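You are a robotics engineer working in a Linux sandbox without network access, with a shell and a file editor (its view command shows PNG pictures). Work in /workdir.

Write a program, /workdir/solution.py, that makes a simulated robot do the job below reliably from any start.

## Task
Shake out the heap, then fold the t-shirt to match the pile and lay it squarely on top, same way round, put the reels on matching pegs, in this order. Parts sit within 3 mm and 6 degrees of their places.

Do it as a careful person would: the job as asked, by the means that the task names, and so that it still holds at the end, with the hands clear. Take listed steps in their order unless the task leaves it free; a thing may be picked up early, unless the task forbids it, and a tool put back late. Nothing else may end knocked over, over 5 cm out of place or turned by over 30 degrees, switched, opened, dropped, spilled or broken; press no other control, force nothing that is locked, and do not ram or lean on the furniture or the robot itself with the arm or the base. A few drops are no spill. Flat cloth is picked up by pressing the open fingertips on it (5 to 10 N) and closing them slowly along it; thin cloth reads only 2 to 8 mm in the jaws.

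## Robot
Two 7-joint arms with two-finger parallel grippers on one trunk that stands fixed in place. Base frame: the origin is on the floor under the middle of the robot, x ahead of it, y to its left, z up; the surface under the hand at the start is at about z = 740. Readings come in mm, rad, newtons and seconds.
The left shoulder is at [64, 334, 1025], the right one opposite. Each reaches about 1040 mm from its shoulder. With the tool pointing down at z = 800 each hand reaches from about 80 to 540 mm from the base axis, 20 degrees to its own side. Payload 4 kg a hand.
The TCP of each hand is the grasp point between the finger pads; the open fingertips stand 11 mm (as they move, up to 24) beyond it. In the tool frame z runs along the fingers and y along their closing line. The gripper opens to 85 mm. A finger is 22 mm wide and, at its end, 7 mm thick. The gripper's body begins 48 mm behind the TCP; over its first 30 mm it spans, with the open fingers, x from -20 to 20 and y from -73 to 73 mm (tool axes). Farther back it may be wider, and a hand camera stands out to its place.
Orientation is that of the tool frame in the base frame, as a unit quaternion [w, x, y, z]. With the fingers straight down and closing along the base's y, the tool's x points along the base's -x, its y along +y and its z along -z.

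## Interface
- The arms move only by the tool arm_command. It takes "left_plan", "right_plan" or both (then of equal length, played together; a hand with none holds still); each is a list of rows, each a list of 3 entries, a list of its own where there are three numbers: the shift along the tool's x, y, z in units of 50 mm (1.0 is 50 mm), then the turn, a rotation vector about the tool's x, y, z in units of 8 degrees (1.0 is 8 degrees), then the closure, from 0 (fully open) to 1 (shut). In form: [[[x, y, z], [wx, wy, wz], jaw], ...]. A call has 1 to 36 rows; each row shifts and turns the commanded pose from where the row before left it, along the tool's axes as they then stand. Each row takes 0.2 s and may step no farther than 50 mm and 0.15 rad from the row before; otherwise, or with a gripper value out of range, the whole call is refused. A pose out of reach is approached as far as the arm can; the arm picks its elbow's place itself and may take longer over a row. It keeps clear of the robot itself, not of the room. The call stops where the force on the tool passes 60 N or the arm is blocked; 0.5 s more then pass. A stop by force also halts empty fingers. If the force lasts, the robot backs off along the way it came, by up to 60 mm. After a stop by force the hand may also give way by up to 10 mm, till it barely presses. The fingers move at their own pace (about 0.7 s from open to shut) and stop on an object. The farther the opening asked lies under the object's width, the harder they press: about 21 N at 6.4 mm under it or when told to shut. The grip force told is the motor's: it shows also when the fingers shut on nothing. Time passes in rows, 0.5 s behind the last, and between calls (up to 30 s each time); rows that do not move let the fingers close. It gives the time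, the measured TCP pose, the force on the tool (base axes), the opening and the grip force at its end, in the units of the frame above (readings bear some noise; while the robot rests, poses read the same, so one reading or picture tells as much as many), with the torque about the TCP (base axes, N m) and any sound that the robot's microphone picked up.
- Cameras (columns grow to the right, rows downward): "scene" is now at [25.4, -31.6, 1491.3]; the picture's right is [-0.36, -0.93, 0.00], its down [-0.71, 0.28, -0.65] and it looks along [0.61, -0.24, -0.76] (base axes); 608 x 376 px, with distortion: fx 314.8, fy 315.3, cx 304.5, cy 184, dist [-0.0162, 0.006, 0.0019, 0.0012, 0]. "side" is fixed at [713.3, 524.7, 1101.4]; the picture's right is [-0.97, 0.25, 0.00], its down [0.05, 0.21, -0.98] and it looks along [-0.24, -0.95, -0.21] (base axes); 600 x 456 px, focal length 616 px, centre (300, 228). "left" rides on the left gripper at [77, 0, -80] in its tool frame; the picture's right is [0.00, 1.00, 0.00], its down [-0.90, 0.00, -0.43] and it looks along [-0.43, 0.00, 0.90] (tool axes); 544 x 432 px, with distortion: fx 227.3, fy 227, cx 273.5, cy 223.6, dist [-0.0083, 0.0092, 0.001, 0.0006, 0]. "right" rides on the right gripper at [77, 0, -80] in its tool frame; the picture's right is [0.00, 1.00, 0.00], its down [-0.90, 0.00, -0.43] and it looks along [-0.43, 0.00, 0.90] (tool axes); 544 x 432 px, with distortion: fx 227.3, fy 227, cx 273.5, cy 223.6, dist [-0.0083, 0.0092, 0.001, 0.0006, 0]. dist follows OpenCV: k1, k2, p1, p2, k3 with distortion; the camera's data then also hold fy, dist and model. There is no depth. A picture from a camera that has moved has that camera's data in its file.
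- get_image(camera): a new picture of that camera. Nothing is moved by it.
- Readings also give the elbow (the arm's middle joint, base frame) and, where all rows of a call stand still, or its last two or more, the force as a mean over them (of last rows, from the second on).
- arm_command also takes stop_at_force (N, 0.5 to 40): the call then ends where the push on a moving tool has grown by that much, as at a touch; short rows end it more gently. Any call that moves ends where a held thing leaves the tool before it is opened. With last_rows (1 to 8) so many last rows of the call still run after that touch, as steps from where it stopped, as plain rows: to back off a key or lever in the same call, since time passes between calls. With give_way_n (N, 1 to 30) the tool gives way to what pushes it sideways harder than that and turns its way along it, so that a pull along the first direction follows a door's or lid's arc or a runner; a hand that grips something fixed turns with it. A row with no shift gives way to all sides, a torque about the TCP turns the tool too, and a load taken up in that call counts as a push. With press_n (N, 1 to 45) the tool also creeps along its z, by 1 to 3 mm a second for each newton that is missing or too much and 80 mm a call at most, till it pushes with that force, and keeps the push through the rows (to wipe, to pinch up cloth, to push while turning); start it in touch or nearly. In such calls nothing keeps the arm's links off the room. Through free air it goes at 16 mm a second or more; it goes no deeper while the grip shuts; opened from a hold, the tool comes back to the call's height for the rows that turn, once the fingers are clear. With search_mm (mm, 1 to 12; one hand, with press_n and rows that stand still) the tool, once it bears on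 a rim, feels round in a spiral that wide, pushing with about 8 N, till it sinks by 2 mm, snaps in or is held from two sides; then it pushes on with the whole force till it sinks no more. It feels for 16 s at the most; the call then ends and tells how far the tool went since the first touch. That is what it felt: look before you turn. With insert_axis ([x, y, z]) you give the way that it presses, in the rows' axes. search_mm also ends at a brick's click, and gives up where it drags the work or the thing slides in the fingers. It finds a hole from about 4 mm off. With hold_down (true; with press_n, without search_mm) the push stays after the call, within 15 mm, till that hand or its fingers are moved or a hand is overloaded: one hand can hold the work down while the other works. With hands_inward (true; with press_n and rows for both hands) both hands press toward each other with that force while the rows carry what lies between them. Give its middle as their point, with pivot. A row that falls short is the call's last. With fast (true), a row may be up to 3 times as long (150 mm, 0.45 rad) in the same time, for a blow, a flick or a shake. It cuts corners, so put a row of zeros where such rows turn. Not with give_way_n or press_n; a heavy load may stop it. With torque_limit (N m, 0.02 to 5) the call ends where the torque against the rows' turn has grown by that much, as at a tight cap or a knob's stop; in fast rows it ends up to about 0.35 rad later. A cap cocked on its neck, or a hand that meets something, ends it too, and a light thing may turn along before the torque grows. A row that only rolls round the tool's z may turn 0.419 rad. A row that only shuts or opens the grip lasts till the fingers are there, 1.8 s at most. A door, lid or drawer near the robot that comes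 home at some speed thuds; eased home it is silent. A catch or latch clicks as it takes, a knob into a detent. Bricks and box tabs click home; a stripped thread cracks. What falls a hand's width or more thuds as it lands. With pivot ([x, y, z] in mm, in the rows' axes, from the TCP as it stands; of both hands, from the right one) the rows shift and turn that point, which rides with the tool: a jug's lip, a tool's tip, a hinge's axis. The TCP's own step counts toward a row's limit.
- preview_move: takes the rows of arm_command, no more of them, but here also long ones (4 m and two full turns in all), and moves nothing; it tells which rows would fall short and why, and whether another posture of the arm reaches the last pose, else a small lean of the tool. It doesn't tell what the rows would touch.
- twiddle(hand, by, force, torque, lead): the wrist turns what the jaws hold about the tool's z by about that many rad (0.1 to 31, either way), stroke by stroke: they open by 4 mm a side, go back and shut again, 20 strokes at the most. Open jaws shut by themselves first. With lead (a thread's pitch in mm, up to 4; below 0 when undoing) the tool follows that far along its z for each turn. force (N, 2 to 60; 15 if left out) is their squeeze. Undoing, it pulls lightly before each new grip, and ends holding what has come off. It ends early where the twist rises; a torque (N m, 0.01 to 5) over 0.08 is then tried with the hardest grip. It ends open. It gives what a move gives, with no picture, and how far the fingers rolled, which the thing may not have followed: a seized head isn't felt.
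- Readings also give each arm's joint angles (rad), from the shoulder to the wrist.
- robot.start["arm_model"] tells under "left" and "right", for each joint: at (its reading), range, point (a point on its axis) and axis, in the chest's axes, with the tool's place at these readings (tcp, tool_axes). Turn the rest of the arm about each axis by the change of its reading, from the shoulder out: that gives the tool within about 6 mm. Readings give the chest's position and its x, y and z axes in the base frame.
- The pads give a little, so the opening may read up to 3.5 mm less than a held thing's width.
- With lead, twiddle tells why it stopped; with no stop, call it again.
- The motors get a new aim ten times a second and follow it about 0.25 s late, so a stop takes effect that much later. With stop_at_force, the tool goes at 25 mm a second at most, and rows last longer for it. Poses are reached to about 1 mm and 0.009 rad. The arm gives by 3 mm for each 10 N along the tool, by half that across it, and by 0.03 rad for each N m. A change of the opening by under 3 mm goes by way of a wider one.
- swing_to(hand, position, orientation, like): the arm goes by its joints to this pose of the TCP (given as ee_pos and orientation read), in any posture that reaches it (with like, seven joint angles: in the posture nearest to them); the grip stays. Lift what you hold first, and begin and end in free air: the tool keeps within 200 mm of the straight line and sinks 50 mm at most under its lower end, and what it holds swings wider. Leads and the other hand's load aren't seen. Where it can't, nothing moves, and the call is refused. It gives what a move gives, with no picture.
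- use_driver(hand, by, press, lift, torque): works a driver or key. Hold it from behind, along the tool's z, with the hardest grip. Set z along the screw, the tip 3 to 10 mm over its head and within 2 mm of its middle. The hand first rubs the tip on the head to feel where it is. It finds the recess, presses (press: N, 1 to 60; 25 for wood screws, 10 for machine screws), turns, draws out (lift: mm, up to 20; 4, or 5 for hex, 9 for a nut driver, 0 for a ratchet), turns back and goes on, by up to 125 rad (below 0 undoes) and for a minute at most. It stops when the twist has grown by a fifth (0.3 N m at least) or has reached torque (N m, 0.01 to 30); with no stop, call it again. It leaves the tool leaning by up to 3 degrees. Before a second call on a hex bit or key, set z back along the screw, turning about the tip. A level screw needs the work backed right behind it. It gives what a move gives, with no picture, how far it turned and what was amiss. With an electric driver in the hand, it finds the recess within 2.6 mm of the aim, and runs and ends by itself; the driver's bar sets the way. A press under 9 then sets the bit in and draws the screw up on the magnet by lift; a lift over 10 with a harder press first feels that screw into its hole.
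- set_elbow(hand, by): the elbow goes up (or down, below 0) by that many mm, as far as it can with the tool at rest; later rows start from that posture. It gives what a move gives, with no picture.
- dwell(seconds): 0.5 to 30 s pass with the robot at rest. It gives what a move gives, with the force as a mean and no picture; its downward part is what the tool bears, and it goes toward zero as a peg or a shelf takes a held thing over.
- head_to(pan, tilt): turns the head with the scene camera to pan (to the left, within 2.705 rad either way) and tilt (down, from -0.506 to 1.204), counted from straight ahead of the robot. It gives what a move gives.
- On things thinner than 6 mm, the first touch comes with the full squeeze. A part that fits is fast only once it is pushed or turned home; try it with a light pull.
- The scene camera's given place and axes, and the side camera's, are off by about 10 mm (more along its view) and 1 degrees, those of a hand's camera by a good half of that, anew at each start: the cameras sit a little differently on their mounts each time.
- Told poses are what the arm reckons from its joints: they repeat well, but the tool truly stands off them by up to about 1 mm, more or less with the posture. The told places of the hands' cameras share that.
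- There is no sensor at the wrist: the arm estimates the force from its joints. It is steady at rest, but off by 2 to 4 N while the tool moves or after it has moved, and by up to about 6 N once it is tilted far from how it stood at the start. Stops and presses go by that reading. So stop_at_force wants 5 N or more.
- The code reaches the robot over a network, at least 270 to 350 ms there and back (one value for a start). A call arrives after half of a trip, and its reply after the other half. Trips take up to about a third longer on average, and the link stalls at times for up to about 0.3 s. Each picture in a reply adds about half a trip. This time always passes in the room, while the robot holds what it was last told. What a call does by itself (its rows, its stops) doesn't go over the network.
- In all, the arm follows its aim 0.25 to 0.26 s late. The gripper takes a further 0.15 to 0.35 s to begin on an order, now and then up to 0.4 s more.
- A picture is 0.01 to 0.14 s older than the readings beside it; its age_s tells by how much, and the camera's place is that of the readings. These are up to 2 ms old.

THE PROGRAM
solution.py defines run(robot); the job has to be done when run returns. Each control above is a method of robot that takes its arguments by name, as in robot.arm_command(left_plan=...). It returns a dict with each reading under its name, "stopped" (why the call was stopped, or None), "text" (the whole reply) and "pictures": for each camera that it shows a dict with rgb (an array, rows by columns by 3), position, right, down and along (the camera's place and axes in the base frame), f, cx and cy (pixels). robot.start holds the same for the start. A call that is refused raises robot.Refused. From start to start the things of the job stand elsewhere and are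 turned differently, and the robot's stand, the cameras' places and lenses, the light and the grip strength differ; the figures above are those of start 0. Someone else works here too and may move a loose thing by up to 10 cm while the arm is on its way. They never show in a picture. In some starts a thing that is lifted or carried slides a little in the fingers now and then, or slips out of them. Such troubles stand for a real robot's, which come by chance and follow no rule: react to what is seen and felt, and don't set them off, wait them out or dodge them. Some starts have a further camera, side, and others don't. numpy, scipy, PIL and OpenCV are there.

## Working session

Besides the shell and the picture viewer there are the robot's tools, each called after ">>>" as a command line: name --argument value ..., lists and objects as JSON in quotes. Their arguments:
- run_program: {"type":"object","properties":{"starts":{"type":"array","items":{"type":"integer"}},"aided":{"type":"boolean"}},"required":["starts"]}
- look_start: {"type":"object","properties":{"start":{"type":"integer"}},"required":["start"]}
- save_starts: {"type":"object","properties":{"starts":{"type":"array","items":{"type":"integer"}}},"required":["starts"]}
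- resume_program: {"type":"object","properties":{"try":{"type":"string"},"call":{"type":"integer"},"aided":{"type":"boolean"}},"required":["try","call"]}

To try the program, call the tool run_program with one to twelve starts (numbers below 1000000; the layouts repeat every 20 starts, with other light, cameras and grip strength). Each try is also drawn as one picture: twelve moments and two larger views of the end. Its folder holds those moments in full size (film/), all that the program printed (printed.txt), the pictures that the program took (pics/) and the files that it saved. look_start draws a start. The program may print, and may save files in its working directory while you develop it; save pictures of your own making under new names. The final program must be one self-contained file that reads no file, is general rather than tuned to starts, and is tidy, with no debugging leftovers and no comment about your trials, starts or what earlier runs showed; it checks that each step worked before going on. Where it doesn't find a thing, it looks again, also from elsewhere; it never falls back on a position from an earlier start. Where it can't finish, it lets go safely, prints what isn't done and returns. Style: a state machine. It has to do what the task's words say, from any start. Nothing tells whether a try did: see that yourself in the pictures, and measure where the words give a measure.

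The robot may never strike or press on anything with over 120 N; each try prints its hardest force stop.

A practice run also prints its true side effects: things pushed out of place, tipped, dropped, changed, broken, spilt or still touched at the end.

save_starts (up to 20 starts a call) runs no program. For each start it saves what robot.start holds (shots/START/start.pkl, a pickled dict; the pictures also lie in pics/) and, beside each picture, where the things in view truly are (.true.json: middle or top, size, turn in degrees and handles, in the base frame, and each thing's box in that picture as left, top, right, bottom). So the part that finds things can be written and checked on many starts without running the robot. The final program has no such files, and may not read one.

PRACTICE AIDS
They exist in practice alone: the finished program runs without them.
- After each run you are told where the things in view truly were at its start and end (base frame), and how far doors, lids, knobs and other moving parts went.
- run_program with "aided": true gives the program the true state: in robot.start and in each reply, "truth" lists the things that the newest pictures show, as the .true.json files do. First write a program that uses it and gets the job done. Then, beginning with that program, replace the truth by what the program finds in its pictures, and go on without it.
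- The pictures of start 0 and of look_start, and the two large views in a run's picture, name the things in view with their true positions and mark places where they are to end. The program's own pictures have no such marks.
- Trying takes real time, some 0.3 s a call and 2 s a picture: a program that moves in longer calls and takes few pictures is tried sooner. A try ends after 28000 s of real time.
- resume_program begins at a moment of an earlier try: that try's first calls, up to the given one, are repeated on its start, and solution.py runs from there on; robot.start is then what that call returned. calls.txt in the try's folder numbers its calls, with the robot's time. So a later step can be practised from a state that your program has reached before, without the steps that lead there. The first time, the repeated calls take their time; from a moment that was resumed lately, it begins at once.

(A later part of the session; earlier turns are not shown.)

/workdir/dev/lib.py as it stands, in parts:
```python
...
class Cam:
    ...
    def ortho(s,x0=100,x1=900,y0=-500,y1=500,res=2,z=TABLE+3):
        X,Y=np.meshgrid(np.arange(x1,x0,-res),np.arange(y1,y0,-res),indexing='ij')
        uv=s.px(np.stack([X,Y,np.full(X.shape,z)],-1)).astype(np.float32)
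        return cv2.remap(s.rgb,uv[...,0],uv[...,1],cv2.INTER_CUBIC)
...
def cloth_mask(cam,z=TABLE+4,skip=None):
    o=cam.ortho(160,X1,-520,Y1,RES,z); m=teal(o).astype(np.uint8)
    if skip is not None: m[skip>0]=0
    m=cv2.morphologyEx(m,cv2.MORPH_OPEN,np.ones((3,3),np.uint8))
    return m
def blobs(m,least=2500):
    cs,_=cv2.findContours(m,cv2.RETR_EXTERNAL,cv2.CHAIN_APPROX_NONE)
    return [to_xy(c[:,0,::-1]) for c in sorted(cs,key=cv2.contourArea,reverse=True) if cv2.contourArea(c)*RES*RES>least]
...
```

```bash
cd /workdir; for s in 0 1 2 3 4 5 6 7 12 15; do echo $s $(grep '^#' runs/007_start$s/log.txt | tail -1 | cut -c1-30) $(grep -c reach runs/007_start$s/log.txt) $(stat -c %y runs/007_start$s/solution.py runs/007_start$s/log.txt| cut -c12-19); done; cut -c1-150 runs/007_start0/log.txt;  python3 dev/show.py v/a.png ortho:150:700:-400:200:1.5 4 runs/007_start[0-7]/p*left_diag.pkl runs/007_start[0-7]/p*left_flat.pkl
```

```text
0 #48 t=106.2 real=917 go l:[389 2 16:23:14 16:38:32
1 #48 t=112.0 real=977 go l:[242 4 16:24:03 16:40:20
2 #48 t=122.6 real=1064 go l:[41 2 16:23:14 16:40:58
3 #48 t=108.8 real=928 go l:[370 2 16:23:13 16:38:42
4 #48 t=107.9 real=924 go l:[475 3 16:24:01 16:39:26
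5 #48 t=113.7 real=934 go l:[371 2 16:23:12 16:38:47
6 #48 t=113.0 real=970 go l:[497 8 16:24:03 16:40:14
7 #48 t=126.5 real=1134 go l:[38 2 16:23:12 16:42:07
12 #46 t=67.6 real=99 dwell l:[35 4 16:24:01 16:25:41
15 #38 t=55.1 real=83 ramp 3mm l: 4 16:24:00 16:25:24
#1 t=3.5 real=4 go l:[330, 481, 1000] w85.2 F[-1, 0, 0] r:[330, -480, 1001] w85.2 F[0, 1, -1] 
#2 t=5.0 real=6 head_to l:[331, 480, 1000] w85.2 F[-1, 0, 0] r:[330, -480, 1001] w85.2 F[0, 1, -1] 
#4 t=8.2 real=22 go l:[330, 481, 1000] w85.2 F[0, 0, 0] r:[542, -113, 796] w85.2 F[0, 0, -1] 
#5 t=11.6 real=87 go l:[330, 480, 1000] w85.2 F[0, 1, 0] r:[542, -114, 796] w8.8 F[0, 0, 0] 
#6 t=13.8 real=133 lift l:[331, 480, 1000] w85.2 F[0, 0, 1] r:[600, 20, 1128] w8.0 F[-1, 1, -2] 
#7 t=15.9 real=167 shake l:[330, 480, 1000] w85.2 F[0, 0, 0] r:[600, 20, 1175] w8.0 F[-1, 1, -1]  right hand out of reach, approached as far as the ar
   truth [[570, -14, 1007], [603, 7, 1086], [695, 40, 1042], [593, 23, 986]] [626.0, 90.0, 1038.0] 0.14 1206.0
#8 t=20.2 real=234 glide l:[330, 480, 1000] w85.2 F[-1, 0, 0] r:[331, -271, 800] w8.0 F[0, 0, 1] 
   truth [[339, -239, 741], [345, -285, 747], [473, -212, 742], [394, -165, 741]] [409.0, -163.0, 759.0] 0.23 826.0
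#10 t=23.9 real=297 go l:[494, -202, 912] w59.2 F[-1, 0, 1] r:[332, -270, 800] w8.0 F[1, -1, 0] 
tip [ 486. -206.] [-0.92809029 -0.37235522]
#12 t=26.5 real=337 over l:[477, -210, 780] w45.2 F[0, -1, 2] r:[332, -270, 800] w8.0 F[1, 0, -1] 
#13 t=28.4 real=360 touch l:[477, -210, 764] w45.6 F[-1, 0, 3] r:[332, -270, 800] w8.0 F[1, -1, -1] stopped in row 3 (left hand): the force on the too
#14 t=30.1 real=383 close l:[477, -210, 766] w2.4 F[-2, -1, 4] r:[332, -270, 800] w8.0 F[1, 0, -1] 
   truth [[338, -240, 741], [344, -287, 747], [477, -211, 740], [394, -167, 741]] [408.0, -163.0, 755.0] 0.23 825.0
#16 t=33.5 real=431 go l:[477, -210, 766] w2.4 F[-2, 0, 5] r:[330, -480, 999] w46.8 F[0, 0, 0] 
#17 t=35.8 real=457 lift l:[619, -259, 1248] w2.4 F[-3, 4, -2] r:[330, -480, 1000] w46.8 F[0, 0, 0] 
#18 t=38.0 real=473 shake l:[618, -258, 1306] w2.4 F[-2, 3, 0] r:[330, -480, 1000] w46.8 F[-1, 0, 0]  left hand out of reach, approached as far as the
   truth [[614, -303, 854], [640, -300, 996], [633, -273, 1291], [675, -306, 865]] [673.0, -227.0, 1069.0] 0.11 1307.0
#19 t=42.7 real=503 glide l:[260, 111, 800] w2.4 F[0, -1, 0] r:[330, -480, 1000] w46.8 F[0, 0, 1] 
   truth [[539, -232, 742], [460, -124, 758], [261, 109, 773], [620, -114, 741]] [414.0, -44.0, 742.0] 0.45 788.0
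#21 t=45.6 real=524 go l:[261, 111, 799] w2.4 F[0, -1, 1] r:[557, -248, 909] w60.0 F[0, 0, -1] 
tip [ 540. -226.] [-0.69502635  0.71898426]
#23 t=48.6 real=546 over l:[261, 110, 799] w2.4 F[0, -1, 1] r:[533, -220, 780] w44.8 F[0, 1, -1] 
#24 t=50.5 real=560 touch l:[261, 110, 799] w2.4 F[0, -1, 1] r:[533, -219, 764] w45.2 F[0, -1, 1] stopped in row 3 (right hand): the force on the tool
#25 t=52.2 real=574 close l:[261, 110, 799] w2.4 F[0, -1, 1] r:[533, -218, 766] w2.8 F[0, 0, 3] 
   truth [[530, -222, 742], [469, -124, 758], [262, 109, 773], [620, -114, 741]] [414.0, -44.0, 742.0] 0.45 788.0
#27 t=55.3 real=600 up l:[540, 70, 1080] w2.4 F[-2, -1, -1] r:[539, -271, 1079] w2.8 F[0, 0, 0] 
   truth [[536, -275, 1055], [538, -187, 928], [541, 69, 1054], [606, -224, 771]] [532.0, -12.0, 832.0] 0.25 1074.0
#28 t=59.0 real=624 stretch l:[540, 138, 1080] w2.4 F[-1, -4, -1] r:[539, -339, 1079] w2.8 F[0, 2, 0] 
gap 455.20151927670975
#29 t=62.8 real=651 shake l:[578, 128, 1081] w2.4 F[-2, -1, 1] r:[580, -328, 1080] w2.8 F[-1, 3, 0] 
   truth [[577, -332, 1056], [621, -156, 920], [580, 127, 1055], [640, -223, 794]] [623.0, -5.0, 869.0] 0.24 1075.0
#31 t=66.6 real=681 lay l:[261, 127, 774] w2.4 F[0, -2, 2] r:[259, -329, 775] w2.8 F[1, 1, 0] 
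   truth [[248, -333, 753], [392, -161, 747], [263, 126, 748], [511, -233, 750]] [444.0, -11.0, 742.0] 0.68 772.0
#32 t=70.3 real=698 go l:[330, 482, 999] w46.4 F[-1, -1, -1] r:[331, -480, 1000] w46.4 F[0, 1, -1] 
   truth [[245, -356, 742], [391, -166, 747], [263, 100, 746], [511, -234, 750]] [439.0, -14.0, 742.0] 0.69 775.0
#34 t=73.8 real=703 go l:[340, -133, 1059] w85.2 F[-1, 1, 0] r:[330, -480, 1000] w46.4 F[0, 1, 0] 
regrasp {'left': (array([360.16897884,  42.76294003]), np.float64(-112.52596776094313)), 'right': (array([ 478.26617735, -112.29187624]), np.float64(-
#36 t=76.9 real=707 go l:[361, 42, 899] w85.2 F[-1, -1, 1] r:[480, -112, 900] w46.4 F[0, -1, 0] 
#37 t=78.9 real=710 over l:[361, 42, 780] w45.2 F[-1, 0, 2] r:[478, -112, 781] w45.2 F[-1, 0, -1] 
#38 t=80.8 real=724 touch l:[360, 42, 764] w45.6 F[-1, -1, 3] r:[478, -112, 781] w45.2 F[-1, 0, -1] stopped in row 3 (left hand): the force on the too
#39 t=82.7 real=742 touch l:[360, 42, 764] w45.2 F[-1, 0, 2] r:[479, -112, 764] w45.6 F[-1, 1, 1] stopped in row 3 (right hand): the force on the tool
#40 t=84.5 real=762 close l:[361, 41, 766] w3.2 F[0, -1, 4] r:[478, -112, 766] w3.2 F[-2, 1, 3] 
   truth [[263, -348, 742], [407, -153, 747], [269, 108, 747], [524, -231, 749]] [443.0, -8.0, 756.0] 0.64 775.0
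#41 t=87.1 real=792 up l:[541, -15, 1168] w3.2 F[-2, 0, 0] r:[539, -184, 1169] w3.2 F[-2, 0, -2] 
   truth [[511, -249, 824], [510, -30, 809], [485, 40, 1052], [605, -189, 1072]] [576.0, -95.0, 1148.0] 0.15 1165.0
#42 t=89.1 real=810 stretch l:[540, -2, 1169] w3.2 F[-1, -3, 1] r:[539, -199, 1170] w3.6 F[0, 2, 0] stopped in row 1 (left hand): the force on the too
gap 174.80470014712552
#43 t=92.3 real=840 shake l:[581, -11, 1170] w3.2 F[-2, -1, 0] r:[580, -189, 1168] w3.2 F[0, 0, 0] 
   truth [[601, -257, 825], [610, -26, 810], [550, 58, 1054], [638, -212, 1066]] [604.0, -92.0, 1156.0] 0.18 1174.0
#45 t=98.2 real=888 lay l:[240, -13, 774] w3.2 F[-1, -1, 2] r:[239, -188, 776] w3.2 F[1, 1, 1] 
   truth [[543, -260, 750], [540, -8, 742], [255, 83, 743], [325, -184, 754]] [259.0, -93.0, 767.0] 0.75 775.0
#46 t=102.1 real=911 go l:[330, 480, 1000] w47.2 F[-1, -1, 0] r:[328, -481, 999] w46.4 F[-1, 0, 0] 
   truth [[543, -260, 750], [540, -8, 743], [256, 83, 743], [326, -181, 754]] [267.0, -90.0, 759.0] 0.76 773.0
#48 t=106.2 real=917 go l:[389, -103, 1060] w85.2 F[-1, -2, 0] r:[329, -480, 999] w46.4 F[-1, 0, 0] 
```

View /workdir/v/a.png

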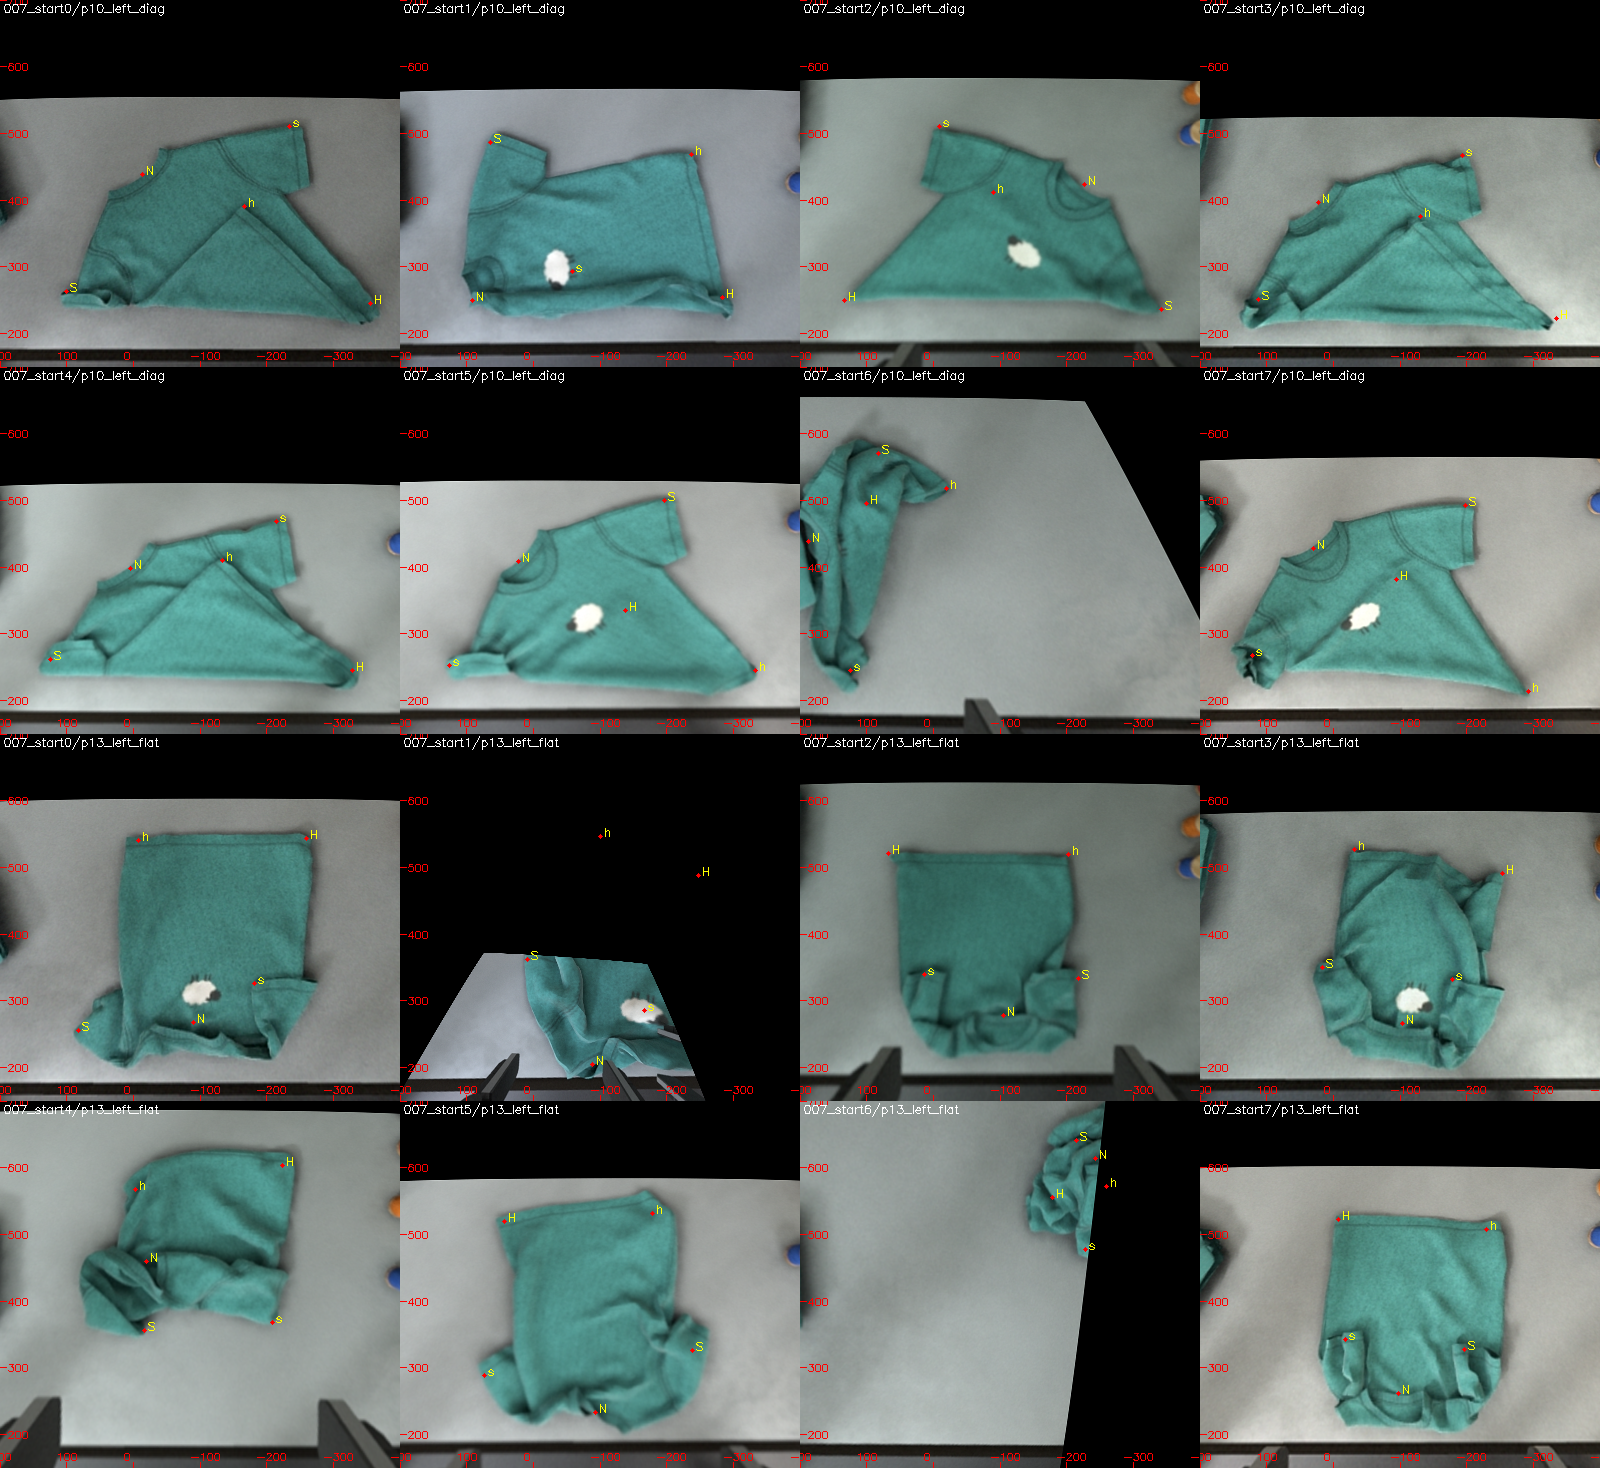

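```bash
cd /workdir; cat > dev/t.py <<'E'
import sys; sys.path.insert(0,'dev')
from lib import *
ims=[]
for s,k in ((0,3),(2,3),(5,2),(7,2)):
    d=pickle.load(open(f'runs/007_start{s}/p10_left_diag.pkl','rb')); c=Cam(d['pic'])
    t=[t for t in d['truth'] if 'mended' in t['name']][0]; C=np.array(t['own_corners'])[:,:2]; N=np.array(t['neck'][:2])
    P=blobs(cloth_mask(c))[0]
    ap=cv2.approxPolyDP(P.astype(np.float32).reshape(-1,1,2),3.0,True)[:,0]
    print(s,'poly',np.round(ap).astype(int).tolist(),'seg',np.round(np.linalg.norm(ap-np.roll(ap,-1,0),axis=1)).astype(int).tolist(), 'N-S',np.linalg.norm(C[k]-N).round(),'N-H',np.linalg.norm(C[:2]-N,axis=1).round(),'S-H',np.linalg.norm(C[:2]-C[k],axis=1).round())
    if s in(0,2): ims.append(c.ortho(200,540,-380,160,0.66)[:,:,::-1])
cv2.imwrite('v/a.png',np.hstack(ims))
E
python3 dev/t.py; grep -h 'touch\|row\|ramp' runs/007_start12/log.txt runs/007_start15/log.txt | grep -v reach| cut -c1-75;  grep -h reach runs/007_start1[25]/log.txt runs/007_start[14]/log.txt | sed 's/out of reach, approached as far as the arm can//; s/(1 is at the shoulder)//; s/ w[0-9.]* F\[[^]]*\]//g' | cut -c1-170; grep -h 'stopped\|gap' runs/007_start[46]/log.txt | grep -v touch | cut -c1-170
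```

```text
0 poly [[228, -364], [246, -360], [282, -334], [332, -284], [406, -224], [424, -262], [504, -252], [510, -244], [496, -144], [474, -60], [476, -40], [456, -34], [436, -16], [410, 36], [398, 36], [320, 70], [270, 84], [260, 106], [248, 104], [242, 92], [240, 54], [242, 50], [252, 50], [242, 36], [248, 0], [244, -6], [246, -44], [238, -122], [234, -234], [226, -302], [218, -330], [220, -352]] seg [18, 44, 71, 95, 42, 81, 10, 101, 87, 20, 21, 27, 58, 12, 85, 52, 24, 12, 13, 38, 4, 10, 17, 36, 7, 38, 78, 112, 68, 29, 22, 14] N-S 231.0 N-H [393. 159.] S-H [293. 138.]
2 poly [[260, 120], [252, 116], [258, 64], [256, -212], [252, -252], [236, -300], [236, -334], [246, -332], [260, -318], [276, -310], [292, -310], [400, -260], [404, -242], [416, -222], [442, -196], [456, -190], [460, -162], [490, -84], [504, -18], [504, -2], [424, 16], [412, -14], [402, -14]] seg [9, 52, 276, 40, 51, 34, 10, 20, 18, 16, 119, 18, 23, 37, 15, 28, 84, 67, 16, 82, 32, 10, 195] N-S 234.0 N-H [399. 136.] S-H [296. 127.]
5 poly [[246, -330], [398, -192], [406, -196], [420, -226], [502, -206], [486, -124], [456, -38], [454, -10], [422, 8], [388, 48], [368, 52], [338, 70], [276, 92], [260, 126], [246, 126], [236, 120], [246, 28], [232, 6], [220, -218], [212, -256], [226, -312], [238, -330]] seg [205, 9, 33, 84, 84, 91, 28, 37, 52, 20, 35, 66, 38, 14, 12, 93, 26, 224, 39, 58, 22, 8] N-S 237.0 N-H [176. 391.] S-H [175. 289.]
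7 poly [[212, -286], [388, -174], [398, -178], [408, -208], [486, -208], [492, -200], [486, -100], [466, -22], [466, -2], [458, 0], [430, 28], [418, 48], [410, 78], [398, 80], [328, 120], [294, 134], [280, 150], [274, 150], [266, 140], [246, 140], [240, 134], [242, 118], [232, 118], [222, 104], [222, 96], [250, 72], [250, -2], [236, -168]] seg [209, 11, 32, 78, 10, 100, 81, 20, 8, 40, 23, 31, 12, 81, 37, 21, 6, 13, 20, 8, 16, 10, 17, 8, 37, 74, 167, 120] N-S 237.0 N-H [133. 387.] S-H [152. 294.]
#33 t=46.7 real=73 touch 85 l:[350, 0, 751] w85.1 F[2, 3, 1] r:[642, -473, 
#36 t=51.7 real=80 touch 60 l:[350, 1, 759] w60.5 F[0, 1, 2] r:[642, -473, 
#39 t=56.7 real=86 touch 45 l:[350, 0, 762] w45.1 F[0, 0, 2] r:[642, -473, 
#42 t=61.5 real=92 touch 20 l:[350, 0, 765] w20.5 F[1, 1, 1] r:[642, -473, 
#45 t=66.3 real=97 touch 0 l:[350, 0, 764] w0.0 F[0, 1, 3] r:[642, -473, 89
#33 t=45.4 real=71 one row half l:[398, 2, 900] w42.4 F[1, -2, 0] r:[640, -
#34 t=47.5 real=74 one row shut l:[398, 2, 900] w0.0 F[1, -2, 0] r:[640, -4
#35 t=49.5 real=76 3 rows half l:[398, 2, 900] w42.4 F[1, -2, 0] r:[640, -4
#36 t=51.9 real=78 ramp still l:[398, 2, 900] w0.0 F[1, -2, 0] r:[640, -474
#37 t=53.5 real=81 ramp 1mm l:[399, 1, 904] w42.4 F[1, -3, -1] r:[640, -474
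#38 t=55.1 real=83 ramp 3mm l:[399, 1, 916] w0.0 F[2, -3, -2] r:[640, -474,
#15 t=22.7 real=36 go l:[399, 201, 1030] r:[642, -473, 894]  right hand : row 3 (row 3: joint 7 at its end ; short by 25.0 mm and 0.192 rad)
#22 t=31.0 real=50 go l:[443, -113, 968] r:[642, -473, 894]  left hand : row 4 (row 4: the arm would meet the other arm; short by 90.0 mm and 0.209 rad)
#24 t=32.4 real=53 go l:[443, -113, 968] r:[642, -473, 894]  left hand : row 1 (row 1: the arm would meet the other arm; short by 58.0 mm and 0.297 rad)
#26 t=33.9 real=55 go l:[443, -113, 968] r:[642, -473, 894]  left hand : row 1 (row 1: the arm would meet the other arm; short by 38.0 mm and 0.332 rad)
#15 t=22.7 real=36 go l:[401, 199, 1031] r:[640, -474, 895]  right hand : row 3 (row 3: joint 7 at its end ; short by 23.0 mm and 0.175 rad)
#22 t=30.9 real=49 go l:[444, -111, 968] r:[640, -474, 895]  left hand : row 4 (row 4: the arm would meet the other arm; short by 91.0 mm and 0.209 rad)
#24 t=32.4 real=52 go l:[443, -112, 968] r:[640, -474, 895]  left hand : row 1 (row 1: the arm would meet the other arm; short by 58.0 mm and 0.297 rad)
#26 t=33.8 real=55 go l:[443, -112, 968] r:[640, -474, 895]  left hand : row 1 (row 1: the arm would meet the other arm; short by 38.0 mm and 0.314 rad)
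#7 t=19.2 real=175 shake l:[331, 479, 1000] r:[600, 20, 1174]  right hand : row 1 (row 1: joint 4 at its end ; short by 25.0 mm and 0.0 rad)
#18 t=45.1 real=477 shake l:[619, -258, 1304] r:[330, -481, 999]  left hand : row 1 (row 1: joint 4 at its end ; short by 11.0 mm and 0.0 rad)
#46 t=110.0 real=973 go l:[242, -38, 801] r:[242, -163, 793]  left hand : row 2 (row 2: the arm would meet the other arm; short by 41.0 mm and 0.0 rad) right hand out of 
#48 t=112.0 real=977 go l:[242, -38, 801] r:[242, -163, 793]  left hand : row 1 (row 1: the arm would meet the other arm; short by 88.0 mm and 0.017 rad)
#7 t=18.1 real=166 shake l:[331, 480, 1000] r:[600, 19, 1176]  right hand : row 1 (row 1: joint 4 at its end ; short by 24.0 mm and 0.0 rad)
#16 t=35.5 real=429 go l:[454, -209, 767] r:[330, -271, 854]  right hand : row 2 (row 2: the arm would meet the other arm; short by 16.0 mm and 0.0 rad)
#18 t=38.7 real=458 shake l:[488, -220, 940] r:[350, -271, 864] stopped in row 3 (right hand): the force on the tool passed  left hand : row 3 (row 3: the arm would meet 
#17 t=37.5 real=449 lift l:[495, -220, 890] w3.1 F[7, -3, 11] r:[334, -278, 847] w46.9 F[-10, -4, -31] stopped in row 6 (left hand): the arm was blocked (hand on t
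#18 t=38.7 real=458 shake l:[488, -220, 940] w3.1 F[0, 1, 0] r:[350, -271, 864] w46.9 F[-2, 0, -1] stopped in row 3 (right hand): the force on the tool passed  left hand 
#28 t=58.2 real=613 stretch l:[540, 129, 1080] w3.1 F[1, -2, 0] r:[540, -329, 1080] w2.7 F[-2, 3, 0] stopped in row 2 (right hand): the force on the tool changed
gap 435.20008748905553
#42 t=91.1 real=823 stretch l:[536, 4, 1168] w2.4 F[-2, -4, 1] r:[539, -201, 1170] w0.7 F[1, 3, 0] stopped in row 1 (right hand): the force on the tool changed
gap 182.43101525942683
#45 t=99.7 real=902 lay l:[404, -11, 908] w2.4 F[-1, 0, -1] r:[405, -191, 910] w0.0 F[0, 0, 0] stopped in row 10 (right hand): the held thing left the tool
#28 t=70.8 real=725 stretch l:[541, 134, 1080] w3.6 F[0, 0, 0] r:[541, -335, 1079] w0.0 F[-3, -2, 3] stopped in row 2 (right hand): the held thing left the tool;
gap 447.50004259850715
#41 t=100.8 real=919 up l:[485, 37, 1092] w0.0 F[1, 1, 0] r:[537, -135, 1132] w4.8 F[-1, 0, 0] stopped in row 9 (left hand): the held thing left the tool;  left hand out 
gap 202.23472077267607
```

View /workdir/v/a.png

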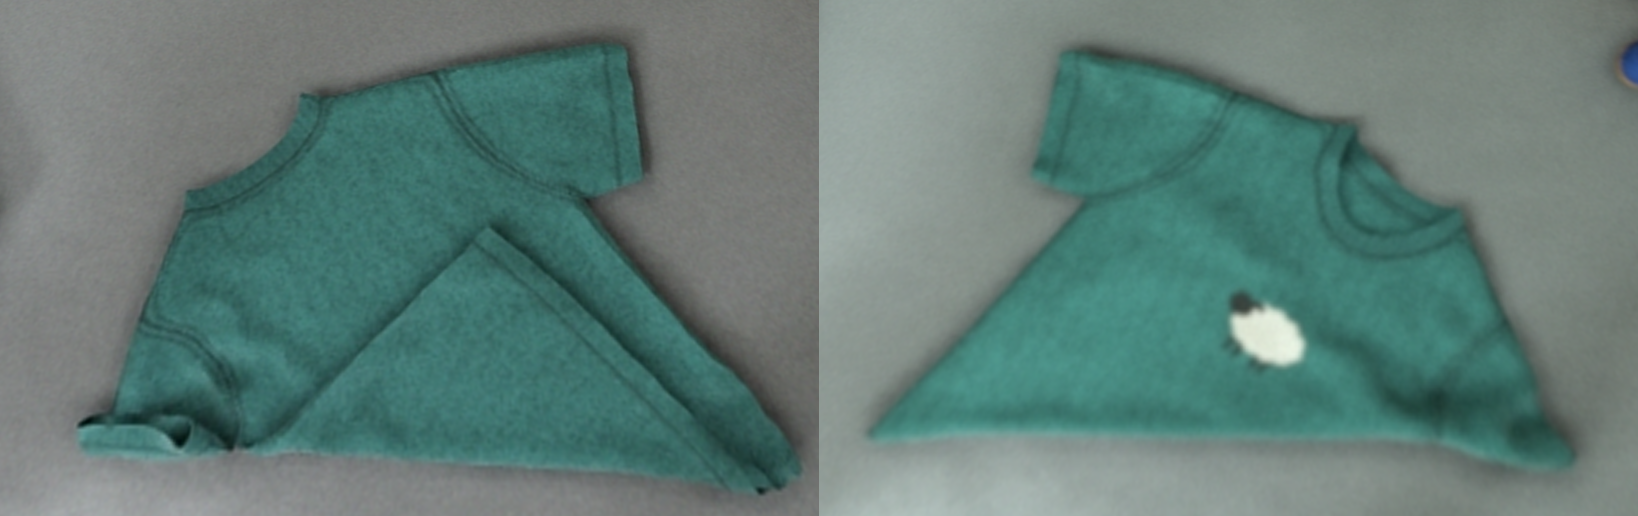

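```bash
cd /workdir; ls runs/007_start15/*.pkl | xargs -n1 basename | tr '\n' ' '; python3 dev/show.py v/a.png raw 3 runs/007_start15/p0[1356]_*.pkl runs/007_start17/p0[67]_*.pkl runs/007_start12/p09*.pkl runs/007_start12/p1[15]*.pkl
```

```text
p01_right_c0.pkl p02_right_c1.pkl p03_right_c2.pkl p04_right_c3.pkl p05_right_b0.pkl p06_right_b1.pkl p07_right_b2.pkl p08_scene_c.pkl p09_scene_c.pkl p10_scene_c.pkl p11_left_c0.pkl p12_left_c1.pkl p13_left_c2.pkl p14_left_pile0.pkl p15_left_pile1.pkl 
```

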